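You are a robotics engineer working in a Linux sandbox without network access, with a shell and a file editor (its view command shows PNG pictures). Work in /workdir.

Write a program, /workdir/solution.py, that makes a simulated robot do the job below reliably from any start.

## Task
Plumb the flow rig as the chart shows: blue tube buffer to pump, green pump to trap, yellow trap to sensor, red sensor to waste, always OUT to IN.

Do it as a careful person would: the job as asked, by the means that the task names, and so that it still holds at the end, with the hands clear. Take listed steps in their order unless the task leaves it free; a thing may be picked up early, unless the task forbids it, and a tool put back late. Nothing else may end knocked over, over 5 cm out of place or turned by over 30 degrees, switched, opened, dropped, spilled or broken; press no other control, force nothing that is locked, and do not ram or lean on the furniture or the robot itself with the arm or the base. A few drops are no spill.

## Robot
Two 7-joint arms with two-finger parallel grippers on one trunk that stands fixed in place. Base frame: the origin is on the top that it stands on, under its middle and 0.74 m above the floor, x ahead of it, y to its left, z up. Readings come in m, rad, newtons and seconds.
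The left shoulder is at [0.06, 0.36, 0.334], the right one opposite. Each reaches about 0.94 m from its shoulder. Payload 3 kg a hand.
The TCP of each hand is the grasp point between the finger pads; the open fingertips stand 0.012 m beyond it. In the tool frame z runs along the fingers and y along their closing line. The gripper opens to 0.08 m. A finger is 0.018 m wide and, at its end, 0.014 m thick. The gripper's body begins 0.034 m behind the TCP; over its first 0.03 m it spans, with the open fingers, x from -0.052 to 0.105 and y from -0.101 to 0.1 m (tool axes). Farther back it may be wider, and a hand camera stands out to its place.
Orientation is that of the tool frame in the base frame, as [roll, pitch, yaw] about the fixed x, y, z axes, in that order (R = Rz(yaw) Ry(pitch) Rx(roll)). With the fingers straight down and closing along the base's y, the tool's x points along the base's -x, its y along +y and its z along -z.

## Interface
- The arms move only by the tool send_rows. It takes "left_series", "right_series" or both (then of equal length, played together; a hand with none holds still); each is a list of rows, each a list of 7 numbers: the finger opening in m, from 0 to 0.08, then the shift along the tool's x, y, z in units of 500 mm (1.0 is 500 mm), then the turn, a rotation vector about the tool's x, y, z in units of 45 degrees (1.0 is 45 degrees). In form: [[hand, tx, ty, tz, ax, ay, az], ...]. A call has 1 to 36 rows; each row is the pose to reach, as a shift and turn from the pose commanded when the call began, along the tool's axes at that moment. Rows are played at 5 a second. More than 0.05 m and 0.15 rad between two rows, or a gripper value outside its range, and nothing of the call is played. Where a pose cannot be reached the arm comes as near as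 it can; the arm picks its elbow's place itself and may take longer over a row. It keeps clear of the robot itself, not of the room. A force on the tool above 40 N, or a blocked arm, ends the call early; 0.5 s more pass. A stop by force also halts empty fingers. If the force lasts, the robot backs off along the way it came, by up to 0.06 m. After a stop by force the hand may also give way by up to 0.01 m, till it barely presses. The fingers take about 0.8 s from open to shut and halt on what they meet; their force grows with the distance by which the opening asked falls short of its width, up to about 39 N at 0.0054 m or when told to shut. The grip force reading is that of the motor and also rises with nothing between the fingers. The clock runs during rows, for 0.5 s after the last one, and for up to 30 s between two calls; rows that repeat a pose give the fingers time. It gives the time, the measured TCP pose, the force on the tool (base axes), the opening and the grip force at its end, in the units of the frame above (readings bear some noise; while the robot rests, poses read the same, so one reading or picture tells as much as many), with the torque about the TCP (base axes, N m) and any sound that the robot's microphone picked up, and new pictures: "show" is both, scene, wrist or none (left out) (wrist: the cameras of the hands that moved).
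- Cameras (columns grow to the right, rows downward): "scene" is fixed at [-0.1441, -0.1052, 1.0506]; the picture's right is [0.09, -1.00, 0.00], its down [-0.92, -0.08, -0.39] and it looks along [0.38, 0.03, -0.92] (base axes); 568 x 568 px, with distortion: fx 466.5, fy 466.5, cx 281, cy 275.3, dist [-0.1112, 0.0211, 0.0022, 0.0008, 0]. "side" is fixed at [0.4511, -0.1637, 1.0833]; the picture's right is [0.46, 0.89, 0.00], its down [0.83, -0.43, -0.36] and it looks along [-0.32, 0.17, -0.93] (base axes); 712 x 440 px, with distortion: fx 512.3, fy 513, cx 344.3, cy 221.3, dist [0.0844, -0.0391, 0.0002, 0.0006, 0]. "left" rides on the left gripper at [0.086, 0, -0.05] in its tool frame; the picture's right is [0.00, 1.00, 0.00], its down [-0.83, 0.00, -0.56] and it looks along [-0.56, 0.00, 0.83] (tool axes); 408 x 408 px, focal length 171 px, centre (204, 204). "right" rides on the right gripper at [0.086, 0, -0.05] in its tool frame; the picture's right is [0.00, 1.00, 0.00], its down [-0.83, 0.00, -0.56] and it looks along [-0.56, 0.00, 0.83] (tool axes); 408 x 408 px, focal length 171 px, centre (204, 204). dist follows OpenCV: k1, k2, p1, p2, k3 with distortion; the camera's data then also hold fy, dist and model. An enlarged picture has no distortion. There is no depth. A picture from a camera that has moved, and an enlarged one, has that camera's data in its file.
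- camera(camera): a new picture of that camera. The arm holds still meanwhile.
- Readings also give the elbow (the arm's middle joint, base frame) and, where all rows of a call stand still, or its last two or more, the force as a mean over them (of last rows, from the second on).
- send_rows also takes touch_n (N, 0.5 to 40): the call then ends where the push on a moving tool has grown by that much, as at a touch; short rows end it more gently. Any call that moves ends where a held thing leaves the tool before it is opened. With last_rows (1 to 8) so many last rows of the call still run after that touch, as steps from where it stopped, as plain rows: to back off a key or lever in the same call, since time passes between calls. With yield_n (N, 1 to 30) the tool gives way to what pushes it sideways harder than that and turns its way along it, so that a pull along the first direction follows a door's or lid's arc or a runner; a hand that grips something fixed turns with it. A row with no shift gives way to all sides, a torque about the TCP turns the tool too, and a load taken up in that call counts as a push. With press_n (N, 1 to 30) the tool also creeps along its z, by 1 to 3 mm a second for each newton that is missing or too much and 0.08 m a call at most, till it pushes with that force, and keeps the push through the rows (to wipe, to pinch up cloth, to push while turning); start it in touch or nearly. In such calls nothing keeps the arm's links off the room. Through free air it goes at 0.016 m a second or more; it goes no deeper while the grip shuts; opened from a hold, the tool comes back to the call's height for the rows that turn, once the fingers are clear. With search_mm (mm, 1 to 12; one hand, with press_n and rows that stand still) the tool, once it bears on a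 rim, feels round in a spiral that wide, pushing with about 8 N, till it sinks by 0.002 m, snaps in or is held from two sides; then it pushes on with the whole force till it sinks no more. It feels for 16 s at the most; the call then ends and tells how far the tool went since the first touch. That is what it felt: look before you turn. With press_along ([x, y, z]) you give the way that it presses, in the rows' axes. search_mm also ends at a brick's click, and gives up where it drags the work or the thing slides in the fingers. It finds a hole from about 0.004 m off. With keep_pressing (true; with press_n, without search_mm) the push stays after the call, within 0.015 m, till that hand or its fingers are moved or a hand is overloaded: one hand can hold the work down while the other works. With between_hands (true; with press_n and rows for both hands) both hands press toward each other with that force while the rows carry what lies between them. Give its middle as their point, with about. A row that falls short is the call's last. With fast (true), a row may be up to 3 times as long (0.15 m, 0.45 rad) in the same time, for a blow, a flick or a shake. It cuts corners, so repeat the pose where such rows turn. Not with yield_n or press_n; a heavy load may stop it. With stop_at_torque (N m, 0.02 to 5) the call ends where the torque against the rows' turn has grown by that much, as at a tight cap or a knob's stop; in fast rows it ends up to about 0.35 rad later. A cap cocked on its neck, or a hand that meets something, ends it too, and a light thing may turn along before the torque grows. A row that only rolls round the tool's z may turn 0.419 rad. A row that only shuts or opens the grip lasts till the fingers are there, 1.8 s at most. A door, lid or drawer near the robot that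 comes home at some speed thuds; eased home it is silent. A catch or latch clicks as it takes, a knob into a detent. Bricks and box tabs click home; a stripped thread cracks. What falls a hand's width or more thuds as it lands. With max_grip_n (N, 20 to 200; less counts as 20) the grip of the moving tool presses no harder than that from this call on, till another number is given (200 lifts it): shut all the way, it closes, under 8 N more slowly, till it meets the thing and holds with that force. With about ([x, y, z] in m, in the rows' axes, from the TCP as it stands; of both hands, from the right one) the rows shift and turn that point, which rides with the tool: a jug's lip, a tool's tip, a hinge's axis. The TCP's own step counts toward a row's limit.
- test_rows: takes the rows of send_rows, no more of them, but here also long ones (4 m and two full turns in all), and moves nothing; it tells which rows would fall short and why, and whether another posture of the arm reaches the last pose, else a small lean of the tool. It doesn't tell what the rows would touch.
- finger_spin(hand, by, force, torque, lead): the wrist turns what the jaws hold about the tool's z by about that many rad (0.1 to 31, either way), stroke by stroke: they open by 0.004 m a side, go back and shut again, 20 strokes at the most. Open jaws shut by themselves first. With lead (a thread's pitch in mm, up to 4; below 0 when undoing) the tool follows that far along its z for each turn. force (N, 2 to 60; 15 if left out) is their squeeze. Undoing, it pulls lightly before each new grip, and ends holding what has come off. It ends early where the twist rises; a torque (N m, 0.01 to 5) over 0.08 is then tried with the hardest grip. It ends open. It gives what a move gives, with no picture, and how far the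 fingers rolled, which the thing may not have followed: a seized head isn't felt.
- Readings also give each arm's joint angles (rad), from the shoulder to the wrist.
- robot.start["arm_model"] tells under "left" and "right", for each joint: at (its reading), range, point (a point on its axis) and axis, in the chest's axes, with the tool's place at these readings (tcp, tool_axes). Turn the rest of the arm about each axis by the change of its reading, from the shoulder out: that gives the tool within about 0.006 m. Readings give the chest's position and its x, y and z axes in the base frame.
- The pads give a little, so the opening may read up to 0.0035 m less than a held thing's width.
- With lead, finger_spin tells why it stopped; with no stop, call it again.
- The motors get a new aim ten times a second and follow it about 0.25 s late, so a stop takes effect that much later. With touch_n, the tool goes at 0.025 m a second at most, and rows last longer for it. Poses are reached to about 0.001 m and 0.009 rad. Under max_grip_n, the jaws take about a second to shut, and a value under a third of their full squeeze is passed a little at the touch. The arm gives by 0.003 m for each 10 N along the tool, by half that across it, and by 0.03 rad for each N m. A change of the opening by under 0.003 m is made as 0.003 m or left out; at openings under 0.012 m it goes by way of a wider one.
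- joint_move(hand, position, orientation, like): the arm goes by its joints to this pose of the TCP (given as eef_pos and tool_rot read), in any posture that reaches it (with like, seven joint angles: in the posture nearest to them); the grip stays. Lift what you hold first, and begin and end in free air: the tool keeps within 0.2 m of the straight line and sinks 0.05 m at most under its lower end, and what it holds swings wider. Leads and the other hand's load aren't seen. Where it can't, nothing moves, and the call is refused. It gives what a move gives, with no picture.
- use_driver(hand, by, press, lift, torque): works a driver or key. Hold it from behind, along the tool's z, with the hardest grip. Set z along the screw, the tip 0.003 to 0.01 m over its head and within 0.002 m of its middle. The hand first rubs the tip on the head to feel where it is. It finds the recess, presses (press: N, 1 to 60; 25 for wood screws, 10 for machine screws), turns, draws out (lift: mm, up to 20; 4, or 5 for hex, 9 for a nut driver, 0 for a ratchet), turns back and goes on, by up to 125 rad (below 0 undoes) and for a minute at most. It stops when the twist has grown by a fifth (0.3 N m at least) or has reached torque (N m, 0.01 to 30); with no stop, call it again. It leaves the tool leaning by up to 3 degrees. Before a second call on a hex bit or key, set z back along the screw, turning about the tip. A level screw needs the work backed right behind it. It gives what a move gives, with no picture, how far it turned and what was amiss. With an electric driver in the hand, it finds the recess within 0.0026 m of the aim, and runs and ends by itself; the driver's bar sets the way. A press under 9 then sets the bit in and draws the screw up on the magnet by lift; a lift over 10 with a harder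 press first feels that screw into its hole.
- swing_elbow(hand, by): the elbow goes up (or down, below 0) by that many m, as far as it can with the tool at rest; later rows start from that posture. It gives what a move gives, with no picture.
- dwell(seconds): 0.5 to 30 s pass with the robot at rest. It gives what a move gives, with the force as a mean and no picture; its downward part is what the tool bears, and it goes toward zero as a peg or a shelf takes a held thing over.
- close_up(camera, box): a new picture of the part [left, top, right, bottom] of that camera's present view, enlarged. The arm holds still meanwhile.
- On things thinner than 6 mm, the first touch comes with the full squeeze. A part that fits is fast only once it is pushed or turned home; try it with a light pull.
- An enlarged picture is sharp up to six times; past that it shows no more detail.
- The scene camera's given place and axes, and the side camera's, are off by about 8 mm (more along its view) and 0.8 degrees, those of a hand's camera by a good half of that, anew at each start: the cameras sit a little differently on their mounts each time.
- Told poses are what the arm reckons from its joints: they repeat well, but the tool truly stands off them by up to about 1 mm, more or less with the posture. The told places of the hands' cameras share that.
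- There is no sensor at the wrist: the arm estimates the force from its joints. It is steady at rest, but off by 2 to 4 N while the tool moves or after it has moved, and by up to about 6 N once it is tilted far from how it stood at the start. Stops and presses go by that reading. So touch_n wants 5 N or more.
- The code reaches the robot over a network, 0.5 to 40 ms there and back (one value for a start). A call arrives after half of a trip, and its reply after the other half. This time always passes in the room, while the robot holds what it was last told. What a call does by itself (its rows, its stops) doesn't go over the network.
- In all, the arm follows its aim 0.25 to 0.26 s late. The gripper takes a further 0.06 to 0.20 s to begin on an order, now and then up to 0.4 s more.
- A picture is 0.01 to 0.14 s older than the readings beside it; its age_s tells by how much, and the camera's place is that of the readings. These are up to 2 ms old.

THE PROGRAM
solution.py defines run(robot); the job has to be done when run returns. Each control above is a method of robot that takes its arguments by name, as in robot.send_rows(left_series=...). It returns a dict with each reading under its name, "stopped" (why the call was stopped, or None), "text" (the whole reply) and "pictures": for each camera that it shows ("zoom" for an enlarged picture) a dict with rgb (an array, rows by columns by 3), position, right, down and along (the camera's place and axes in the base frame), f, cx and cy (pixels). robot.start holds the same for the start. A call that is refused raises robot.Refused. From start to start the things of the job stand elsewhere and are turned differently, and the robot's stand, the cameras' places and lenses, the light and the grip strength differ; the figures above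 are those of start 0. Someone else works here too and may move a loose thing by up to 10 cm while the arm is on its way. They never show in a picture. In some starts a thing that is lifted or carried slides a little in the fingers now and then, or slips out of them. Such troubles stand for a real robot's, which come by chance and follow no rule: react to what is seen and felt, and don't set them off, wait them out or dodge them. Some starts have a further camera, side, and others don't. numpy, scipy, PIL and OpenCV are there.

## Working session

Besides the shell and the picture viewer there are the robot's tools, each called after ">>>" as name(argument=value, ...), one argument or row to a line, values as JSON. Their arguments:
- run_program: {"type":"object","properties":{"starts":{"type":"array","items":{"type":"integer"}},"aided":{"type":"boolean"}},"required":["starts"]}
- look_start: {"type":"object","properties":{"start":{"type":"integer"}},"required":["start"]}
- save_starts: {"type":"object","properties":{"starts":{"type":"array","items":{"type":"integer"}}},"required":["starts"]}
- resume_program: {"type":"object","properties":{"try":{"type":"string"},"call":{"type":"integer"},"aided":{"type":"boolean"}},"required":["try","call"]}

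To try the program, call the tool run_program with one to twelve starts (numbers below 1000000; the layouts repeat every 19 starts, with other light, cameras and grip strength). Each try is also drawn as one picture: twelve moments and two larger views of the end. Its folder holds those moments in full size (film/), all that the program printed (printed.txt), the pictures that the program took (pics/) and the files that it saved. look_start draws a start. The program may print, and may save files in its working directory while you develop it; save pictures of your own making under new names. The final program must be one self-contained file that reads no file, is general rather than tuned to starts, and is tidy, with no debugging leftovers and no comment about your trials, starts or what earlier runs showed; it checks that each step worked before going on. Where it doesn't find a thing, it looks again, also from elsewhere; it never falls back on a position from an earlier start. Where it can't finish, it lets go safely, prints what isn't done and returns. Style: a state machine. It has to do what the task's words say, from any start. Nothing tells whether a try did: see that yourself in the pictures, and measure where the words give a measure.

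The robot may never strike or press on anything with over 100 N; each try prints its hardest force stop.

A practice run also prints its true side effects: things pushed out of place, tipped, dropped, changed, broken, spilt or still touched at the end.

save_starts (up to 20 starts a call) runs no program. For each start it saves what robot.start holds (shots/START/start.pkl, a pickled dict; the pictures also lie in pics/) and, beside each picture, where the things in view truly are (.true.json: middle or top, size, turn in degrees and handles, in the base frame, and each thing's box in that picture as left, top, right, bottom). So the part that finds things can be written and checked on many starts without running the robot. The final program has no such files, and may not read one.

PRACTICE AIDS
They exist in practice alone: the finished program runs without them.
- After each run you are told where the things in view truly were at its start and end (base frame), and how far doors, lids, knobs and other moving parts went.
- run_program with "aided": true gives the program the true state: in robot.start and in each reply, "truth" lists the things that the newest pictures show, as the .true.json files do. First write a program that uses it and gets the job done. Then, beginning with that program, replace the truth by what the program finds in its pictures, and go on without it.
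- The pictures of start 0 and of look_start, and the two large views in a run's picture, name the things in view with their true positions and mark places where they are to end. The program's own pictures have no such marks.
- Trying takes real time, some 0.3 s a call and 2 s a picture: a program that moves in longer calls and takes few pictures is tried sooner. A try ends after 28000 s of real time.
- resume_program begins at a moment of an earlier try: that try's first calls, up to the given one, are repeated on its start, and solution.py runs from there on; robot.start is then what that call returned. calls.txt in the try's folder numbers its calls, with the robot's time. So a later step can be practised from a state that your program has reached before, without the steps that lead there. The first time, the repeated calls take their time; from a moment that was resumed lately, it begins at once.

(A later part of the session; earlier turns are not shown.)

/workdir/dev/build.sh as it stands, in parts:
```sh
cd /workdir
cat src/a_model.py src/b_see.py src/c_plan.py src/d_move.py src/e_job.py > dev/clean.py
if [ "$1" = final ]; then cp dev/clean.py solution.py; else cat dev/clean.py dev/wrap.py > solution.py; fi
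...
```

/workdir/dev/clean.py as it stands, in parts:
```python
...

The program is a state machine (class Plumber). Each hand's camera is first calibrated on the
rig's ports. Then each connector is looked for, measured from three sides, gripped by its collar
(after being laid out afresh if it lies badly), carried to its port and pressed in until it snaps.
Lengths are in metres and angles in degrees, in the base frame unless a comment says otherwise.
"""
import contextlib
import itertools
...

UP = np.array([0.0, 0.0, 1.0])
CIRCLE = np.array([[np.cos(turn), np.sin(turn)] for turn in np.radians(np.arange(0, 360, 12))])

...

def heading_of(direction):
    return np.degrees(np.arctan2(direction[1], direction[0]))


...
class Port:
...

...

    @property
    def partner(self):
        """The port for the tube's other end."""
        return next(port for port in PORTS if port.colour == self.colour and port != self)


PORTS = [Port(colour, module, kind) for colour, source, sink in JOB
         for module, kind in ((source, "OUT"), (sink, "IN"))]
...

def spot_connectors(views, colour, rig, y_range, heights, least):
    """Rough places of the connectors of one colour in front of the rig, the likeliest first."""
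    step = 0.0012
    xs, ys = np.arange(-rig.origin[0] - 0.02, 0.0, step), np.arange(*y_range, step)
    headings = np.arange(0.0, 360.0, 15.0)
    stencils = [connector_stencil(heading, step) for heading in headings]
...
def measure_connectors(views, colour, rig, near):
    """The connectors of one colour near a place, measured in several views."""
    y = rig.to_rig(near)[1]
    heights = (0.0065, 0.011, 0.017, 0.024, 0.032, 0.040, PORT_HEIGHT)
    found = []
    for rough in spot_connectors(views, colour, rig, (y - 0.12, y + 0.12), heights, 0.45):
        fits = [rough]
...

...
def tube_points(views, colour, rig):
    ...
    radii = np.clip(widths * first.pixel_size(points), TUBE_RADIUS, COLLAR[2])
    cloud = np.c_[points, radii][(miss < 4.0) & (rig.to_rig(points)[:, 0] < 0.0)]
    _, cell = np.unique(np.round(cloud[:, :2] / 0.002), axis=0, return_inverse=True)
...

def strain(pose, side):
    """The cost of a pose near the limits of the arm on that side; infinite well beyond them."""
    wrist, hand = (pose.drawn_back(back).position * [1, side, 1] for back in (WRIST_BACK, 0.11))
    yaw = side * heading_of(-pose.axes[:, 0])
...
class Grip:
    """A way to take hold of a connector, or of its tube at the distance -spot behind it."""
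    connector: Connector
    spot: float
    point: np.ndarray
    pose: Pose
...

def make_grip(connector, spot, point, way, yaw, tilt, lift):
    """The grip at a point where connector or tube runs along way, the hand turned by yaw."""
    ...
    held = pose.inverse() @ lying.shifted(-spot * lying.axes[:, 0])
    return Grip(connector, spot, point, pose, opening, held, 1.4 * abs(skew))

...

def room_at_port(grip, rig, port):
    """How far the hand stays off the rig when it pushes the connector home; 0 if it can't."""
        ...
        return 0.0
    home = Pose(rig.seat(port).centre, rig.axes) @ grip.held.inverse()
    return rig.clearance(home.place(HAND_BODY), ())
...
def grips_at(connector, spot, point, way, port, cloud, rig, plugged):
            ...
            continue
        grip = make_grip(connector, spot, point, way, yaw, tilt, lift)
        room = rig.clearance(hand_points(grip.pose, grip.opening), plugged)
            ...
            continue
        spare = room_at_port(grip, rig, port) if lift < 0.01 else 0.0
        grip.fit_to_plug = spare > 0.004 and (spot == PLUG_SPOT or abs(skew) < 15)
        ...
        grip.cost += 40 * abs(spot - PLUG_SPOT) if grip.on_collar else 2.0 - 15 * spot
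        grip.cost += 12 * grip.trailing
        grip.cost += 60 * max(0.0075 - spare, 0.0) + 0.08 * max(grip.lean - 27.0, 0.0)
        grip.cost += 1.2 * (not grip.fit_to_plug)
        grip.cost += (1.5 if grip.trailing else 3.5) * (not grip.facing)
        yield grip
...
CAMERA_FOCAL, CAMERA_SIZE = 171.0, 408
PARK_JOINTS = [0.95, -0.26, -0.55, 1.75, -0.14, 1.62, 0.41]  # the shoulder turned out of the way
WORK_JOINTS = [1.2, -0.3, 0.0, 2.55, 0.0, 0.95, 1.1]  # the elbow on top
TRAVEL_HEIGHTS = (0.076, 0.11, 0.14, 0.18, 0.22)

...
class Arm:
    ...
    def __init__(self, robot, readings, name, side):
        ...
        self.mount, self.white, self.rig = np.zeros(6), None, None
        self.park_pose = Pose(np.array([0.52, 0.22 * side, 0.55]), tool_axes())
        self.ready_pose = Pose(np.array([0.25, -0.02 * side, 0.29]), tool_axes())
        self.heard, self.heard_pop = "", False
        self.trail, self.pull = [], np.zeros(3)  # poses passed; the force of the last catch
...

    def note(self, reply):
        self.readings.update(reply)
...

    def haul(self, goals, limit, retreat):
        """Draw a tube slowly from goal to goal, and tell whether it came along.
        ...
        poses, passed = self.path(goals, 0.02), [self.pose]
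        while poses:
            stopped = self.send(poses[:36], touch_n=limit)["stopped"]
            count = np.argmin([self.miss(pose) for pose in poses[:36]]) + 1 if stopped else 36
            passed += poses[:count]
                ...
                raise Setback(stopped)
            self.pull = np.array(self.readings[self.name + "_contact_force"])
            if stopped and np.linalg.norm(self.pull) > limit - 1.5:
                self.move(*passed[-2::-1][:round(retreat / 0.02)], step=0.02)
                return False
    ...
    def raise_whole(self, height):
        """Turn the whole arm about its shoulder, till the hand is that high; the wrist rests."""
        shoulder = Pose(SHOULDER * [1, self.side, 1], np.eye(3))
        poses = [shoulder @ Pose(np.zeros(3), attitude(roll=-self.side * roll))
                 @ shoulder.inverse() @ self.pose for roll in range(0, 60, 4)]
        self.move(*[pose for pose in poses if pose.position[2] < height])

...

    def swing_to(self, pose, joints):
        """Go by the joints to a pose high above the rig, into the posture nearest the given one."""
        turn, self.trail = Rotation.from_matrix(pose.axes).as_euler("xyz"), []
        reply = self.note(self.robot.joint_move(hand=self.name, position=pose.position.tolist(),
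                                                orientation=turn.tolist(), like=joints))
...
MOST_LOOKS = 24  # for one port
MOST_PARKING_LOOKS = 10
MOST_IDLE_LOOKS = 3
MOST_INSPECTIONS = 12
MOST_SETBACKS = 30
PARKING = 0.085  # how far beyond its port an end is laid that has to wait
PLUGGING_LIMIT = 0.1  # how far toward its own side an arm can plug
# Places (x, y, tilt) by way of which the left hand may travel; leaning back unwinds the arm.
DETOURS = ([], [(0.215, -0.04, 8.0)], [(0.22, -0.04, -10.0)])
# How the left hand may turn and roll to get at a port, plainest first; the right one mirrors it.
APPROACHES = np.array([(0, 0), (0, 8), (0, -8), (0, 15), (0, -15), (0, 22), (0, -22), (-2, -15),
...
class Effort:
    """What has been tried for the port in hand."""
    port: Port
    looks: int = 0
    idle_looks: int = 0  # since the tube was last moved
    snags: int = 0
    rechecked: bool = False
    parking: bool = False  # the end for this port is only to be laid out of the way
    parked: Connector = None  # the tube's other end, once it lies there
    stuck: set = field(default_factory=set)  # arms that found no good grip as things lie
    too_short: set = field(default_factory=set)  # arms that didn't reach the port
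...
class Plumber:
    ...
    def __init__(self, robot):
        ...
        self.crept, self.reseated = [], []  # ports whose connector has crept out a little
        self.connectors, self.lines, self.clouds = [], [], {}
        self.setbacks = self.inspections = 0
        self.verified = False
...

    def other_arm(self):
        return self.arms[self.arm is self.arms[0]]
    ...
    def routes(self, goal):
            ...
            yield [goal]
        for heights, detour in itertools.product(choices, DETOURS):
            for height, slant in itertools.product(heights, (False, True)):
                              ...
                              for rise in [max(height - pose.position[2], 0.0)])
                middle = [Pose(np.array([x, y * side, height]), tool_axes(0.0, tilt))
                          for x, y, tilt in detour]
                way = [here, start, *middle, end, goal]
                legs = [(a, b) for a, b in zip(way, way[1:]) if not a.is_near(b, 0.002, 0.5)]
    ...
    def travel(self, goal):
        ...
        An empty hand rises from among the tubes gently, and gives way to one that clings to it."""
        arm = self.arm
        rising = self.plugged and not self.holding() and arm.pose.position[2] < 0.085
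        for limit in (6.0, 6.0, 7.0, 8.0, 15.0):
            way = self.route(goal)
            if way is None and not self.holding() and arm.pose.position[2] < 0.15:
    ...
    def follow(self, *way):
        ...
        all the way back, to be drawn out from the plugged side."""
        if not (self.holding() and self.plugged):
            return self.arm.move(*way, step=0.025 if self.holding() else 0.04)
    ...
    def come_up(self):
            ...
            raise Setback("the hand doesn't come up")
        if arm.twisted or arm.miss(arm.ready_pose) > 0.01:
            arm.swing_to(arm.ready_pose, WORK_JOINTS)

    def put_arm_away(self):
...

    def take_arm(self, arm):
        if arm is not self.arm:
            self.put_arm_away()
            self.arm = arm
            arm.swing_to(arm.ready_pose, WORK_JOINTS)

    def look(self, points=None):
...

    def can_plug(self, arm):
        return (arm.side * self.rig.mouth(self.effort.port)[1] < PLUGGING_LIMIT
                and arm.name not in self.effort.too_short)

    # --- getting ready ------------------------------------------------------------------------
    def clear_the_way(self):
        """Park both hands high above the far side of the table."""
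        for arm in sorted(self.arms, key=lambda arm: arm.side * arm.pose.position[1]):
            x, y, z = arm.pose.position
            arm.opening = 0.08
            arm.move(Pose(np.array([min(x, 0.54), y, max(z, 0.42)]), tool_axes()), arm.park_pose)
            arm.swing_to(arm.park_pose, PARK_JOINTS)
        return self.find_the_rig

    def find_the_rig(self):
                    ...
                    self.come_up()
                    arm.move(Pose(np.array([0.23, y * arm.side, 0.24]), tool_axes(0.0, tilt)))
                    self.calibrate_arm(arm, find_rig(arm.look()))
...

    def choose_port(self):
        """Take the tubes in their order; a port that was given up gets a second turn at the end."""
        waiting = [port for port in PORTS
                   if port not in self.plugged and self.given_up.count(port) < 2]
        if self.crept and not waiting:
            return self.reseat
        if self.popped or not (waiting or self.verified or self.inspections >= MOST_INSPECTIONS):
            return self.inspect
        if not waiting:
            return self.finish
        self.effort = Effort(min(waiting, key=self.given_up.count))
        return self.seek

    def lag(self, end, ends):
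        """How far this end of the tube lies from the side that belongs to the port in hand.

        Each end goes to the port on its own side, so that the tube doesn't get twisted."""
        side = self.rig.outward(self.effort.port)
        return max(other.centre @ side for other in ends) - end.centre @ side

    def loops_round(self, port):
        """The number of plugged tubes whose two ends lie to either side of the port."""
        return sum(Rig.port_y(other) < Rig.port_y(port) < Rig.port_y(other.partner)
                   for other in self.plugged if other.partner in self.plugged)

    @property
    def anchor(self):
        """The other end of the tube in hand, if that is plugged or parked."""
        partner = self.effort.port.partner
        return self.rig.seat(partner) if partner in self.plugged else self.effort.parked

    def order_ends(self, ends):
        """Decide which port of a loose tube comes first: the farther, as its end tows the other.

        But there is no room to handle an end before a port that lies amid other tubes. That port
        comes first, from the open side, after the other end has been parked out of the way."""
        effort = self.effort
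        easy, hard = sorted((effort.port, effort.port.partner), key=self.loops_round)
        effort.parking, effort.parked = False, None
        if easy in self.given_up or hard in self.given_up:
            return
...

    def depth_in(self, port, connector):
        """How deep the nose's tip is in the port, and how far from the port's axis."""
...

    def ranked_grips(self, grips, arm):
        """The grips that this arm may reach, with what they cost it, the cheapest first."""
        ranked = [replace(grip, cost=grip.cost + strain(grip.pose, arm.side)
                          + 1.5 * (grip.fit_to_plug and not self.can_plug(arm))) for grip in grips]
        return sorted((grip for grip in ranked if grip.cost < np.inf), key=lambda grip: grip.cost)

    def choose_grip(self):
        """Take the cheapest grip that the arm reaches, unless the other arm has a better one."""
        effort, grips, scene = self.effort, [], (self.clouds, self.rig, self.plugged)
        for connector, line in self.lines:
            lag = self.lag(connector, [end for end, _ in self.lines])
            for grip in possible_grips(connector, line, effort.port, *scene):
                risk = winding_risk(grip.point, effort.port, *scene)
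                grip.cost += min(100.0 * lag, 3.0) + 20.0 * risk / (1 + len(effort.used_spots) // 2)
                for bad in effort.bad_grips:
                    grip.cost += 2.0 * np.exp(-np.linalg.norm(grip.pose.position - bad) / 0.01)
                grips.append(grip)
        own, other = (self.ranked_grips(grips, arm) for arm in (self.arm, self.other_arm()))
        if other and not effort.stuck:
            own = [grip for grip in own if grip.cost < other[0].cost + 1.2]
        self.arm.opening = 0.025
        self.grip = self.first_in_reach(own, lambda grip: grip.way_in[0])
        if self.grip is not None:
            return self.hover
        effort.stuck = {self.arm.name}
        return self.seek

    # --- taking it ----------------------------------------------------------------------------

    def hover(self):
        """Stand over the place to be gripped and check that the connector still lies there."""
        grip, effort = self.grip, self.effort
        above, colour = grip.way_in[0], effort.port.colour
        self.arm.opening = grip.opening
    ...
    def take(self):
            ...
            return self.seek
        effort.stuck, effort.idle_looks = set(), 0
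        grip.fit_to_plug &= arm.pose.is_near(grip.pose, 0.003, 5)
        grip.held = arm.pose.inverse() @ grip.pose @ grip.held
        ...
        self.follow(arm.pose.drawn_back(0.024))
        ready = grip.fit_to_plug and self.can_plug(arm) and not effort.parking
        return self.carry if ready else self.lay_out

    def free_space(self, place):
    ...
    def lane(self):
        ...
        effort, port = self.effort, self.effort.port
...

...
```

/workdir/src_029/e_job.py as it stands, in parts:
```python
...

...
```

```bash
cd /workdir && cat dev/sub.py && cat > /tmp/ed.py <<'E'
exec(open('dev/sub.py').read())
# ---- model
sub('a', '''The program is a state machine (class Plumber). Each hand's camera is first calibrated on the
rig's ports. Then each connector is looked for, measured from three sides, gripped by its collar
(after being laid out afresh if it lies badly), carried to its port and pressed in until it snaps.
''', '''The program is a state machine (class Plumber). Each hand's camera is first calibrated on the
rig's ports. The last two tubes are then stowed in the sidings, the free table to either side of
the rig, so that they won't lie under the loops of the first two. Then, tube by tube, each
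connector is looked for, measured from three sides, gripped by its collar (after being laid out
afresh if it lies badly), carried to its port and pressed in until it snaps.
''')
sub('a', '''UP = np.array([0.0, 0.0, 1.0])
''', '''# The sidings: their middle (the left one's), where they begin, and how near the walls let a hand.
SIDING_MIDDLE, SIDING_CORNER, WALLS = np.array([0.44, 0.46, 0.0]), (0.29, 0.31), 0.635

UP = np.array([0.0, 0.0, 1.0])
''')
sub('a', '''def heading_of(direction):''', '''def in_siding(points):
    return (points[..., 0] > SIDING_CORNER[0]) & (np.abs(points[..., 1]) > SIDING_CORNER[1])


def heading_of(direction):''')
# ---- seeing
sub('b', '''def spot_connectors(views, colour, rig, y_range, heights, least):
    """Rough places of the connectors of one colour in front of the rig, the likeliest first."""
    step = 0.0012
    xs, ys = np.arange(-rig.origin[0] - 0.02, 0.0, step), np.arange(*y_range, step)
''', '''def spot_connectors(views, colour, rig, near, heights, least, reach=0.125):
    """Rough places of the connectors of one colour, the likeliest first.

    They are sought on a strip of the table about a place, before the rig or in a siding."""
    step = 0.0012
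    xs = np.arange(-rig.origin[0] - 0.02, 0.0, step) + 0.32 * in_siding(near)
    ys = rig.to_rig(near)[1] + np.arange(-reach, reach, step)
''')
sub('b', '''    y = rig.to_rig(near)[1]
    heights = (0.0065, 0.011, 0.017''', '''    heights = (0.0065, 0.011, 0.017''')
sub('b', 'spot_connectors(views, colour, rig, (y - 0.12, y + 0.12), heights, 0.45)', 'spot_connectors(views, colour, rig, near, heights, 0.45)')
sub('b', '''    y = rig.to_rig(near)[1]
    found = spot_connectors(views, colour, rig, (y - 0.12, y + 0.12), (0.0065, 0.011), 0.6)''', '''    found = spot_connectors(views, colour, rig, near, (0.0065, 0.011), 0.6)''')
sub('b', '''    cloud = np.c_[points, radii][(miss < 4.0) & (rig.to_rig(points)[:, 0] < 0.0)]''', '''    off_the_rig = (rig.to_rig(points)[:, 0] < 0.0) | in_siding(points)
    cloud = np.c_[points, radii][(miss < 4.0) & off_the_rig]''')
# ---- planning
sub('c', '''def strain(pose, side):
    """The cost of a pose near the limits of the arm on that side; infinite well beyond them."""
''', '''def about_shoulder(side, **turn):
    """The move that turns things about the shoulder on that side."""
    shoulder = Pose(SHOULDER * [1, side, 1], np.eye(3))
    return shoulder @ Pose(np.zeros(3), attitude(**turn)) @ shoulder.inverse()


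def to_siding(side):
    """An arm works in its siding as it does before the rig, but a quarter turn further out."""
    return about_shoulder(side, yaw=90.0 * side)


def strain(pose, side):
    """The cost of a pose near the limits of the arm on that side; infinite well beyond them."""
    if in_siding(pose.position):
        if side * pose.position[1] < 0.0 or np.abs(pose.place(HAND_BODY)[:, :2]).max() > WALLS:
            return np.inf
        pose = to_siding(side).inverse() @ pose
''')
sub('c', '''    connector: Connector
    spot: float
    point''', '''    port: Port
    connector: Connector
    spot: float
    point''')
sub('c', 'def make_grip(connector, spot,', 'def make_grip(port, connector, spot,')
sub('c', 'return Grip(connector, spot,', 'return Grip(port, connector, spot,')
sub('c', 'grip = make_grip(connector, spot,', 'grip = make_grip(port, connector, spot,')
sub('c', '''def room_at_port(grip, rig, port):''', '''def room_at_port(grip, rig):''')
sub('c', 'Pose(rig.seat(port).centre, rig.axes) @ grip.held', 'Pose(rig.seat(grip.port).centre, rig.axes) @ grip.held')
sub('c', 'room_at_port(grip, rig, port) if', 'room_at_port(grip, rig) if')
sub('c', '''        grip.cost += 12 * grip.trailing
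        grip.cost += 60 * max(0.0075 - spare, 0.0) + 0.08 * max(grip.lean - 27.0, 0.0)
        grip.cost += 1.2 * (not grip.fit_to_plug)
''', '''        grip.cost += 12 * grip.trailing + 0.08 * max(grip.lean - 27.0, 0.0)
        grip.cost += 60 * max(0.0075 - spare, 0.0) * grip.fit_to_plug
''')
# ---- moving
sub('d', '''PARK_JOINTS = [0.95, -0.26, -0.55, 1.75, -0.14, 1.62, 0.41]  # the shoulder turned out of the way
WORK_JOINTS = [1.2, -0.3, 0.0, 2.55, 0.0, 0.95, 1.1]  # the elbow on top
''', '''PARK_JOINTS = [0.95, -0.26, -1.25, 1.9, -0.25, 1.4, -0.3]  # the shoulder turned out of the way
''')
sub('d', '''        self.park_pose = Pose(np.array([0.52, 0.22 * side, 0.55]), tool_axes())
        self.ready_pose = Pose(np.array([0.25, -0.02 * side, 0.29]), tool_axes())
''', '''        self.park_pose = self.mirrored(0.46, 0.48, 0.55)
''')
sub('d', '''    @property
    def twisted(self):''', '''    @property
    def beside(self):
        """Whether the hand is over its siding."""
        return bool(in_siding(self.pose.position))

    @property
    def twisted(self):''')
sub('d', '''    def note(self, reply):''', '''    def mirrored(self, x, y, z, tilt=0.0, yaw=0.0):
        """The pose that is to this arm what the given one is to the left arm."""
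        return Pose(np.array([x, y * self.side, z]), tool_axes(yaw * self.side, tilt))

    def ready_pose(self, beside):
        return self.mirrored(*(SIDING_MIDDLE[:2] if beside else (0.25, -0.02)), 0.29)

    def note(self, reply):''')
sub('d', '''        while poses:
            stopped = self.send(poses[:36], touch_n=limit)["stopped"]
''', '''        if self.is_pulled(limit + 3.0):
            return False
        while poses:
            stopped = self.send(poses[:36], touch_n=limit)["stopped"]
''')
sub('d', '''            self.pull = np.array(self.readings[self.name + "_contact_force"])
            if stopped and np.linalg.norm(self.pull) > limit - 1.5:
''', '''            if self.is_pulled(limit - 1.5 if stopped else limit + 3.0):
''')
sub('d', '''    def haul(self, goals, limit, retreat):''', '''    def is_pulled(self, limit):
        self.pull = np.array(self.readings[self.name + "_contact_force"])
        return np.linalg.norm(self.pull) > limit

    def haul(self, goals, limit, retreat):''')
sub('d', '''        shoulder = Pose(SHOULDER * [1, self.side, 1], np.eye(3))
        poses = [shoulder @ Pose(np.zeros(3), attitude(roll=-self.side * roll))
                 @ shoulder.inverse() @ self.pose for roll in range(0, 60, 4)]
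''', '''        outward = unit((self.pose.position - SHOULDER * [1, self.side, 1]) * [1, 1, 0])
        poses = [about_shoulder(self.side, pitch=turn * outward[0], roll=turn * outward[1])
                 @ self.pose for turn in range(0, 60, 4)]
''')
sub('d', '''    def swing_to(self, pose, joints):
        """Go by the joints to a pose high above the rig, into the posture nearest the given one."""
        turn, self.trail = Rotation.from_matrix(pose.axes).as_euler("xyz"), []
''', '''    def swing_to(self, pose, joints=None):
        """Go by the joints to a high pose, into a posture like the given one or with the elbow up."""
        x, y, _ = pose.drawn_back(WRIST_BACK).position * [1, self.side, 1] - SHOULDER
        bearing, yaw = float(np.arctan2(-y, x)), np.radians(heading_of(-pose.axes[:, 0]))
        joints = joints or [bearing, -0.3, 0.0, 2.5, 0.0, 0.95, bearing + self.side * float(yaw)]
        turn, self.trail = Rotation.from_matrix(pose.axes).as_euler("xyz"), []
''')
# ---- job
sub('e', '''MOST_PARKING_LOOKS = 10
''', '''MOST_STOWING_LOOKS = 8
''')
sub('e', '''PARKING = 0.085  # how far beyond its port an end is laid that has to wait
''', '')
sub('e', '''# How the left hand may turn''', '''# The way (x, y, z, tilt, yaw) of the left hand round the rig's corner to its siding, with a tube
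# hanging from it; the right one mirrors it.
HOIST_WAY = ((0.30, 0.0, 0.44, -20), (0.31, 0.14, 0.44, -20), (0.31, 0.28, 0.44, -20),
             (0.33, 0.43, 0.44, -20), (0.42, 0.49, 0.44, 0, 90))
# The way on which each hand lets a hanging tube down, on the side where no tube is plugged yet.
LANDING_WAYS = {"left": ((0.25, -0.2, 0.44, 0), (0.25, -0.2, 0.25, 0), (0.24, -0.2, 0.12, 10)),
                "right": ((0.29, 0.15, 0.44, -20), (0.26, 0.14, 0.24, -10), (0.24, 0.06, 0.14, 0))}
# How the left hand may turn''')
sub('e', '''    looks: int = 0
    idle_looks: int = 0  # since the tube was last moved
''', '''    keeper: Arm = None  # the arm that is to stow the tube, if it isn't to be plugged yet
    looks: int = 0
    idle_looks: int = 0  # since the tube was last moved
    blind_looks: int = 0  # those of them that showed no end of it
''')
sub('e', '''    parking: bool = False  # the end for this port is only to be laid out of the way
    parked: Connector = None  # the tube's other end, once it lies there
''', '')
sub('e', '''        self.connectors, self.lines, self.clouds = [], [], {}
''', '''        self.to_stow = [Effort(PORTS[-4], self.arms[1]), Effort(PORTS[-1], self.arms[0])]
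        self.stowed = {}  # for a colour, the arm in whose siding it lies
        self.ends, self.connectors, self.lines, self.clouds = [], [], [], {}
''')
sub('e', '''        for heights, detour in itertools.product(choices, DETOURS):''', '''        for heights, detour in itertools.product(choices, [[]] if self.arm.beside else DETOURS):''')
sub('e', '''                middle = [Pose(np.array([x, y * side, height]), tool_axes(0.0, tilt))
                          for x, y, tilt in detour]
''', '''                middle = [self.arm.mirrored(x, y, height, tilt) for x, y, tilt in detour]
''')
sub('e', '''        rising = self.plugged and not self.holding() and arm.pose.position[2] < 0.085
''', '''        rising = self.among_tubes and not self.holding() and arm.pose.position[2] < 0.085
''')
sub('e', '''        if not (self.holding() and self.plugged):''', '''        if not (self.holding() and self.among_tubes):''')
sub('e', '''    def other_arm(self):''', '''    @property
    def among_tubes(self):
        """Whether the hand is where it may catch on a plugged tube."""
        return bool(self.plugged) and not self.arm.beside

    def other_arm(self):''')
sub('e', '''        arm = self.arm
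        if arm.miss(arm.ready_pose) > 0.01:
            self.travel(arm.ready_pose)
''', '''        arm, ready = self.arm, self.arm.ready_pose(self.arm.beside)
        if arm.miss(ready) > 0.01:
            self.travel(ready)
''')
sub('e', '''        if arm.twisted or arm.miss(arm.ready_pose) > 0.01:
            arm.swing_to(arm.ready_pose, WORK_JOINTS)
''', '''        if arm.twisted or arm.miss(ready) > 0.01:
            arm.swing_to(ready)
''')
sub('e', '''    def take_arm(self, arm):
        if arm is not self.arm:
            self.put_arm_away()
            self.arm = arm
            arm.swing_to(arm.ready_pose, WORK_JOINTS)
''', '''    def take_arm(self, arm, beside=False):
        """Bring this arm to work, before the rig or in its siding, and park the other one."""
        if arm is not self.arm or arm.beside != beside:
            self.put_arm_away()
            self.arm = arm
            arm.swing_to(arm.ready_pose(beside))
        elif arm.twisted:
            self.come_up()
''')
sub('e', '''    def can_plug(self, arm):
        return (arm.side * self.rig.mouth(self.effort.port)[1] < PLUGGING_LIMIT
                and arm.name not in self.effort.too_short)
''', '''    def can_deliver(self, arm, port):
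        """Whether this arm can take a connector where it is to go: to the port, or to be stowed."""
        if self.effort.keeper:
            return arm is self.effort.keeper
        return (arm.side * self.rig.mouth(port)[1] < PLUGGING_LIMIT
                and arm.name not in self.effort.too_short)

    def is_final(self, grip, arm):
        """Whether that can be done with this grip, without setting the connector down again."""
        fit = grip.facing if self.effort.keeper else grip.fit_to_plug
        return fit and self.can_deliver(arm, grip.port)
''')
sub('e', '''        """Park both hands high above the far side of the table."""''', '''        """Park both hands high above their sidings."""''')
sub('e', '''arm.move(Pose(np.array([0.23, y * arm.side, 0.24]), tool_axes(0.0, tilt)))''', '''arm.move(arm.mirrored(0.23, y, 0.24, tilt))''')
s=open('src/e_job.py').read()
i=s.index('    def choose_port(self):'); j=s.index('    def depth_in(self')
s=s[:i]+'''    def choose_port(self):
        """Take the tubes in their order; a port that was given up gets a second turn at the end."""
        waiting = [port for port in PORTS
                   if port not in self.plugged and self.given_up.count(port) < 2]
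        if self.to_stow:
            self.effort = self.to_stow.pop(0)
            self.take_arm(self.effort.keeper)
            return self.seek
        if self.crept and not waiting:
            return self.reseat
        if self.popped or not (waiting or self.verified or self.inspections >= MOST_INSPECTIONS):
            return self.inspect
        if not waiting:
            return self.finish
        self.effort = Effort(min(waiting, key=self.given_up.count))
        return self.seek

    @property
    def loose(self):
        """Whether neither end of the tube in hand is plugged."""
        return self.effort.port.partner not in self.plugged

    def port_for(self, end, ends):
        """Each end of a loose tube goes to the port on its own side, or the tube would twist."""
        port = self.effort.port
        others = [one for one in ends if np.linalg.norm(one.centre - end.centre) > 0.015]
        if not self.loose or len(others) != 1:
            return port
        side = attitude(90.0 * self.arm.side * self.arm.beside) @ self.rig.outward(port)
        return port if (end.centre - others[0].centre) @ side > -0.005 else port.partner

    def start_with_far_port(self, place):
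        """Of a loose tube's ports the farther comes first, as its end tows the other one along."""
        effort = self.effort
        ports = (effort.port, effort.port.partner)
        if self.loose and not (effort.looks or effort.keeper or set(ports) & set(self.given_up)):
            effort.port = max(ports, key=lambda port: abs(self.rig.mouth(port)[1] - place[1]))

    def siding_to_search(self):
        """The arm in whose siding the tube is to be sought next; None for the table before the rig."""
        likeliest = self.stowed.get(self.effort.port.colour)
        places = sorted([None, *self.arms], key=lambda place: place is not likeliest)
        return places[self.effort.blind_looks // 3 % 3] if self.loose else None

    def seek(self):
        """Look over the whole table for a loose end of the right colour, and choose an arm."""
        effort, keeper = self.effort, self.siding_to_search()
        if self.popped:
            return self.inspect
        if effort.keeper and (keeper or effort.looks >= MOST_STOWING_LOOKS):
            return self.choose_port
        if effort.looks >= MOST_LOOKS:
            self.given_up.append(effort.port)
            return self.choose_port
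        self.arm.opening = 0.08
        if not (keeper and self.arm.beside):
            self.take_overview()
        if keeper:
            self.ends, self.target = [], SIDING_MIDDLE * [1, keeper.side, 1]
            self.start_with_far_port(self.target)
            self.take_arm(keeper, beside=True)
            return self.survey
        if effort.idle_looks >= MOST_IDLE_LOOKS and not self.loose:
            return self.follow_tube
        if not self.ends:
            self.target = self.rig.to_base([-0.1, (0.0, 0.17, -0.17)[effort.idle_looks % 3], 0.0])
            return self.survey
        self.start_with_far_port(np.mean([end.centre for end in self.ends], axis=0))
        ends = sorted(self.ends, key=lambda end: self.port_for(end, self.ends) != effort.port)
        place = ends[effort.idle_looks // 2 % len(ends)].centre
        close = [end.centre for end in ends if np.linalg.norm(end.centre - place) < 0.1]
        self.target = np.mean(close, axis=0)
        self.take_arm(min(self.arms, key=lambda arm: self.arm_cost(arm, place)))
        return self.survey

    def take_overview(self):
        """Look at all the table before the rig, and note where the tube's free ends seem to be."""
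        self.take_arm(self.arm)
        y = (0.0, -0.1, 0.04)[self.effort.idle_looks // 2 % 3]
        self.travel(self.arm.mirrored(self.rig.origin[0] - 0.02, y, 0.24, -20.0))
        self.overview = self.look()
        ends = spot_connectors([self.overview], self.effort.port.colour, self.rig, np.zeros(3),
                               (COLLAR[2],), 0.3, reach=0.4)[:1 + self.loose]
        self.ends = [end for end in ends if end.quality > ends[0].quality - 0.25]

    def arm_cost(self, arm, place):
        """Arms work best on the side away from them; the one that can deliver is preferred."""
        effort = self.effort
        ys = arm.side * np.array([place[1], self.rig.mouth(effort.port)[1]])
        hardship = strain(Pose(place + 0.008 * UP, tool_axes(0.0, 13.0)), arm.side)
        return (20.0 * (arm.name in effort.stuck) + 2.0 * min(hardship, 4.0)
                + (10.0 if effort.keeper else 2.0) * (not self.can_deliver(arm, effort.port))
                + 0.5 * (arm is not self.arm) + 8.0 * max(*ys, 0.03))

    def measure(self):
        """Measure the connectors and the tubes about the target from three sides."""
        effort, arm, views = self.effort, self.arm, []
        effort.looks += 1
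        effort.idle_looks += 1
        arm.opening = 0.08
        if arm.beside:
            (x, y, _), area = SIDING_MIDDLE, around(self.target, 0.14)
            stands = [(x + 0.02, y, 0.18, -15.0)]
            stands += [(x - 0.02, y + aside, 0.16, -6.0) for aside in (0.055, -0.055)]
        else:
            x, y = self.rig.origin[0], np.clip(arm.side * self.target[1], -0.12, 0.0)
            area = around(np.r_[min(self.target[0] - 0.02, x - 0.11), self.target[1], 0.0], 0.125)
            stands = [(x - 0.02, y, 0.18, -20.0)]
            stands += [(x - 0.075, y + aside, 0.16, -6.0) for aside in (0.08, -0.08)]
        for stand in stands:
            self.travel(arm.mirrored(*stand))
            views.append(self.look(area))
        self.connectors = measure_connectors(views, effort.port.colour, self.rig, self.target)
        self.clouds = {colour: np.r_[tube_points(views, colour, self.rig),
                                     nose_points(views, colour, self.rig, self.target)]
                       for colour in PAINTS}

    def survey(self):
        """Take a close look at the loose ends, and at their tube for places to grip it."""
        effort = self.effort
        self.measure()
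        self.lines = [(connector, line_behind(connector, self.clouds[effort.port.colour]))
                      for connector in self.connectors]
        effort.blind_looks += not self.lines
        for port, connector in itertools.product((effort.port, effort.port.partner),
                                                 self.connectors):
            depth, beside = self.depth_in(port, connector)
            if beside < 0.003 and depth > NOSE[1] - NOSE[0] - 0.0015:
                self.plugged.add(port)
                return self.choose_port
        return self.choose_grip if self.lines else self.seek

    def follow_tube(self):
        """The loose end is hidden or caught: follow the tube from its plugged end instead."""
        effort, anchor = self.effort, self.rig.seat(self.effort.port.partner)
        self.target = anchor.at(-0.08) + 0.07 * self.rig.outward(effort.port)
        self.take_arm(min(self.arms, key=lambda arm: arm.side * self.target[1]))
        self.measure()
        effort.idle_looks, effort.stuck, self.connectors = 0, set(), []
        line = line_from(anchor, effort.port.colour, self.clouds)
        if not line:
            return self.seek
        spot, point, way = line[-1]
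        self.lines = [(Connector(point - spot * way * [1, 1, 0], way), line)]
        return self.choose_grip

'''+s[j:]
i=s.index('    def ranked_grips(self'); j=s.index('    # --- taking it')
s=s[:i]+'''    def ranked_grips(self, grips, arm):
        """The grips that this arm may reach, with what they cost it, the cheapest first.

        The oftener the connector has been laid out in vain, the dearer it is to do so again."""
        detour = min(1.65 + 0.6 * len(self.effort.used_spots), 5.0)
        ranked = [replace(grip, cost=grip.cost + strain(grip.pose, arm.side)
                          + detour * (not self.is_final(grip, arm))) for grip in grips]
        return sorted((grip for grip in ranked if grip.cost < np.inf), key=lambda grip: grip.cost)

    def choose_grip(self):
        """Take the cheapest grip that the arm reaches, unless the other arm has a better one."""
        effort, grips, scene = self.effort, [], (self.clouds, self.rig, self.plugged)
        for connector, line in self.lines:
            port = self.port_for(connector, max(self.connectors, self.ends, key=len))
            for grip in possible_grips(connector, line, port, *scene):
                grip.cost += (1.0 if effort.keeper else 3.0) * (port != effort.port)
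                risk = winding_risk(grip.point, port, *scene)
                grip.cost += 20.0 * risk / (1 + len(effort.used_spots) // 2)
                for bad in effort.bad_grips:
                    grip.cost += 2.0 * np.exp(-np.linalg.norm(grip.pose.position - bad) / 0.01)
                if not self.arm.beside or (grip.facing and in_siding(grip.pose.position)):
                    grips.append(grip)
        own, other = (self.ranked_grips(grips, arm) for arm in (self.arm, self.other_arm()))
        if other and not effort.stuck:
            own = [grip for grip in own if grip.cost < other[0].cost + 1.2]
        self.arm.opening = 0.025
        self.grip = self.first_in_reach(own, lambda grip: grip.way_in[0])
        if self.grip is not None:
            return self.hover
        effort.stuck = {self.arm.name}
        return self.seek

'''+s[j:]
open('src/e_job.py','w').write(s)
sub('e', '''        effort.stuck, effort.idle_looks = set(), 0
        grip.fit_to_plug''', '''        effort.port, effort.stuck, effort.idle_looks, effort.blind_looks = grip.port, set(), 0, 0
        grip.fit_to_plug''')
sub('e', '''        ready = grip.fit_to_plug and self.can_plug(arm) and not effort.parking
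        return self.carry if ready else self.lay_out
''', '''        if arm.beside:
            return self.fetch
        if not self.is_final(grip, arm):
            return self.lay_out
        return self.stow if effort.keeper else self.carry

    def check_hold(self):
        if not self.holding():
            raise Setback("the connector slipped out")

    def hoist(self, way):
        """Carry a hanging tube along a high way, noting where it would be if it fell."""
        for place in way:
            self.check_hold()
            self.arm.swing_to(self.arm.mirrored(*place))
            self.stowed[self.effort.port.colour] = self.arm if self.arm.beside else None

    def stow(self):
        """Lift the whole tube off the table, and lay it down in the arm's siding."""
        arm, grip = self.arm, self.grip
        self.travel(Pose(np.array([0.26, arm.pose.position[1], 0.29]), tool_axes(0.0, -5.0)))
        self.hoist(HOIST_WAY)
        tilt = pitch_of(-grip.pose.axes[:, 0])
        place = to_siding(arm.side) @ arm.mirrored(0.2, -0.01, grip.pose.position[2] + 0.001, tilt)
        self.travel(place.shifted(0.025 * UP))
        self.check_hold()
        arm.feel_to(place)
        self.let_go()
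        return self.choose_port

    def fetch(self):
        """Lift the whole tube out of the siding, and let it down before the rig, still held."""
        arm, grip = self.arm, self.grip
        self.travel(arm.mirrored(*HOIST_WAY[-1]))
        above, *down = LANDING_WAYS[arm.name]
        self.hoist([*(place for place in HOIST_WAY[-2::-1] if place[1] > above[1]), above])
        arm.move(*(arm.mirrored(*place) for place in down), step=0.02)
        self.check_hold()
        self.connectors, grip.connector.centre = [], arm.pose.position * [1, 1, 0]
        return self.carry if self.is_final(grip, arm) else self.lay_out
''')
sub('e', '''        effort, port = self.effort, self.effort.port
        if effort.parking:
            return (self.rig.mouth(port) + PARKING * self.rig.outward(port))[1], 25.0
        if effort.parked:
            return self.rig.mouth(port.partner)[1], 25.0
        if len(self.plugged) > 1 and not self.loops_round(port):
''', '''        port = self.effort.port
        in_a_loop = any(Rig.port_y(other) < Rig.port_y(port) < Rig.port_y(other.partner)
                        for other in self.plugged if other.partner in self.plugged)
        if len(self.plugged) > 1 and not in_a_loop:
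''')
sub('e', '''        sides = [arm.side for arm in self.arms if self.can_plug(arm)]
        cost += 40 * max(sum(sides) * y - 0.04, 0.0)  # within easy reach of an arm that can plug
''', '''        sides = [arm.side for arm in self.arms if self.can_deliver(arm, effort.port)]
        cost += 40 * max(sum(sides) * y - 0.04, 0.0)  # within easy reach of an arm that can deliver
''')
sub('e', '''        for other in [self.anchor] if self.anchor else others:  # keep to the port's side of it
            apart = (place - other.centre) @ self.rig.outward(effort.port)
''', '''        for other in others if self.loose else [self.rig.seat(effort.port.partner)]:
            apart = (place - other.centre) @ self.rig.outward(effort.port)  # on the port's side
''')
sub('e', '''        if not self.holding():
            raise Setback("the connector slipped out")
        arm.feel_to(chosen.pose)
        carry_on = self.grip.on_collar and self.can_plug(arm) and effort.looks < MOST_LOOKS
        self.let_go()
        return self.survey if carry_on and not (effort.parking or arm.twisted) else self.seek
''', '''        self.check_hold()
        arm.feel_to(chosen.pose)
        carry_on = self.grip.on_collar and self.can_deliver(arm, effort.port)
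        self.let_go()
        return self.survey if carry_on and effort.looks < 3 and not arm.twisted else self.seek
''')
sub('e', '''            self.effort.too_short = {self.arm.name} if self.can_plug(self.other_arm()) else set()
''', '''            other_can = self.can_deliver(self.other_arm(), self.effort.port)
            self.effort.too_short = {self.arm.name} if other_can else set()
''')
sub('e', '''        if not self.holding():
            raise Setback("the connector slipped out")
        expected''', '''        self.check_hold()
        expected''')
sub('e', '''        arm.opening = 0.08
        if arm.twisted:
            self.come_up()
        for y in -arm.side''', '''        arm.opening = 0.08
        self.take_arm(arm)
        for y in -arm.side''')
sub('e', '''        self.grip = make_grip(seat, PLUG_SPOT, seat.at(PLUG_SPOT), seat.axis, self.rig.yaw, 24.0,
                              0.009)''', '''        self.grip = make_grip(self.effort.port, seat, PLUG_SPOT, seat.at(PLUG_SPOT), seat.axis,
                              self.rig.yaw, 24.0, 0.009)''')
sub('e', '''        if self.holding() and self.failed_state in (self.take, self.carry, self.aim, self.press):''',
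'''        on_its_way = self.failed_state in (self.take, self.carry, self.aim, self.press)
        if self.holding() and on_its_way and not arm.beside:''')
E
python3 /tmp/ed.py && sed -i "s/hover take lay_out carry/hover take stow fetch lay_out carry/; s/'regrip': 'r',/'stow': 'S', 'fetch': 'F',/" dev/wrap.py && sed -i "s/elif st=='PRESS': line+=' P'/elif st in('STOW','FETCH'): line+=' '+st\n        elif st=='PRESS': line+=' P'/" dev/sum.py && sh dev/build.sh && grep -n "can_plug\|\.lag(\|anchor\|parked\|parking\|WORK_JOINTS\|loops_round" dev/clean.py; python3 -m pyflakes dev/clean.py 2>/dev/null; awk 'length>100' dev/clean.py
```

```text
def sub(f,a,b):
    f=f if '/' in f else 'src/'+{'a':'a_model','b':'b_see','c':'c_plan','d':'d_move','e':'e_job'}[f]+'.py'
    s=open(f).read(); assert s.count(a)==1,(f,a,s.count(a)); open(f,'w').write(s.replace(a,b))
1939 solution.py
821:def line_from(anchor, colour, clouds):
825:    for distance, point, way in trace_tube(anchor, clouds[colour], TUBE_LENGTH - 0.07):
1075:        self.arm = None  # the arm at work; the other one is parked
1462:        effort, anchor = self.effort, self.rig.seat(self.effort.port.partner)
1463:        self.target = anchor.at(-0.08) + 0.07 * self.rig.outward(effort.port)
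1467:        line = line_from(anchor, effort.port.colour, self.clouds)
        """Go by the joints to a high pose, into a posture like the given one or with the elbow up."""
        """The arm in whose siding the tube is to be sought next; None for the table before the rig."""
```

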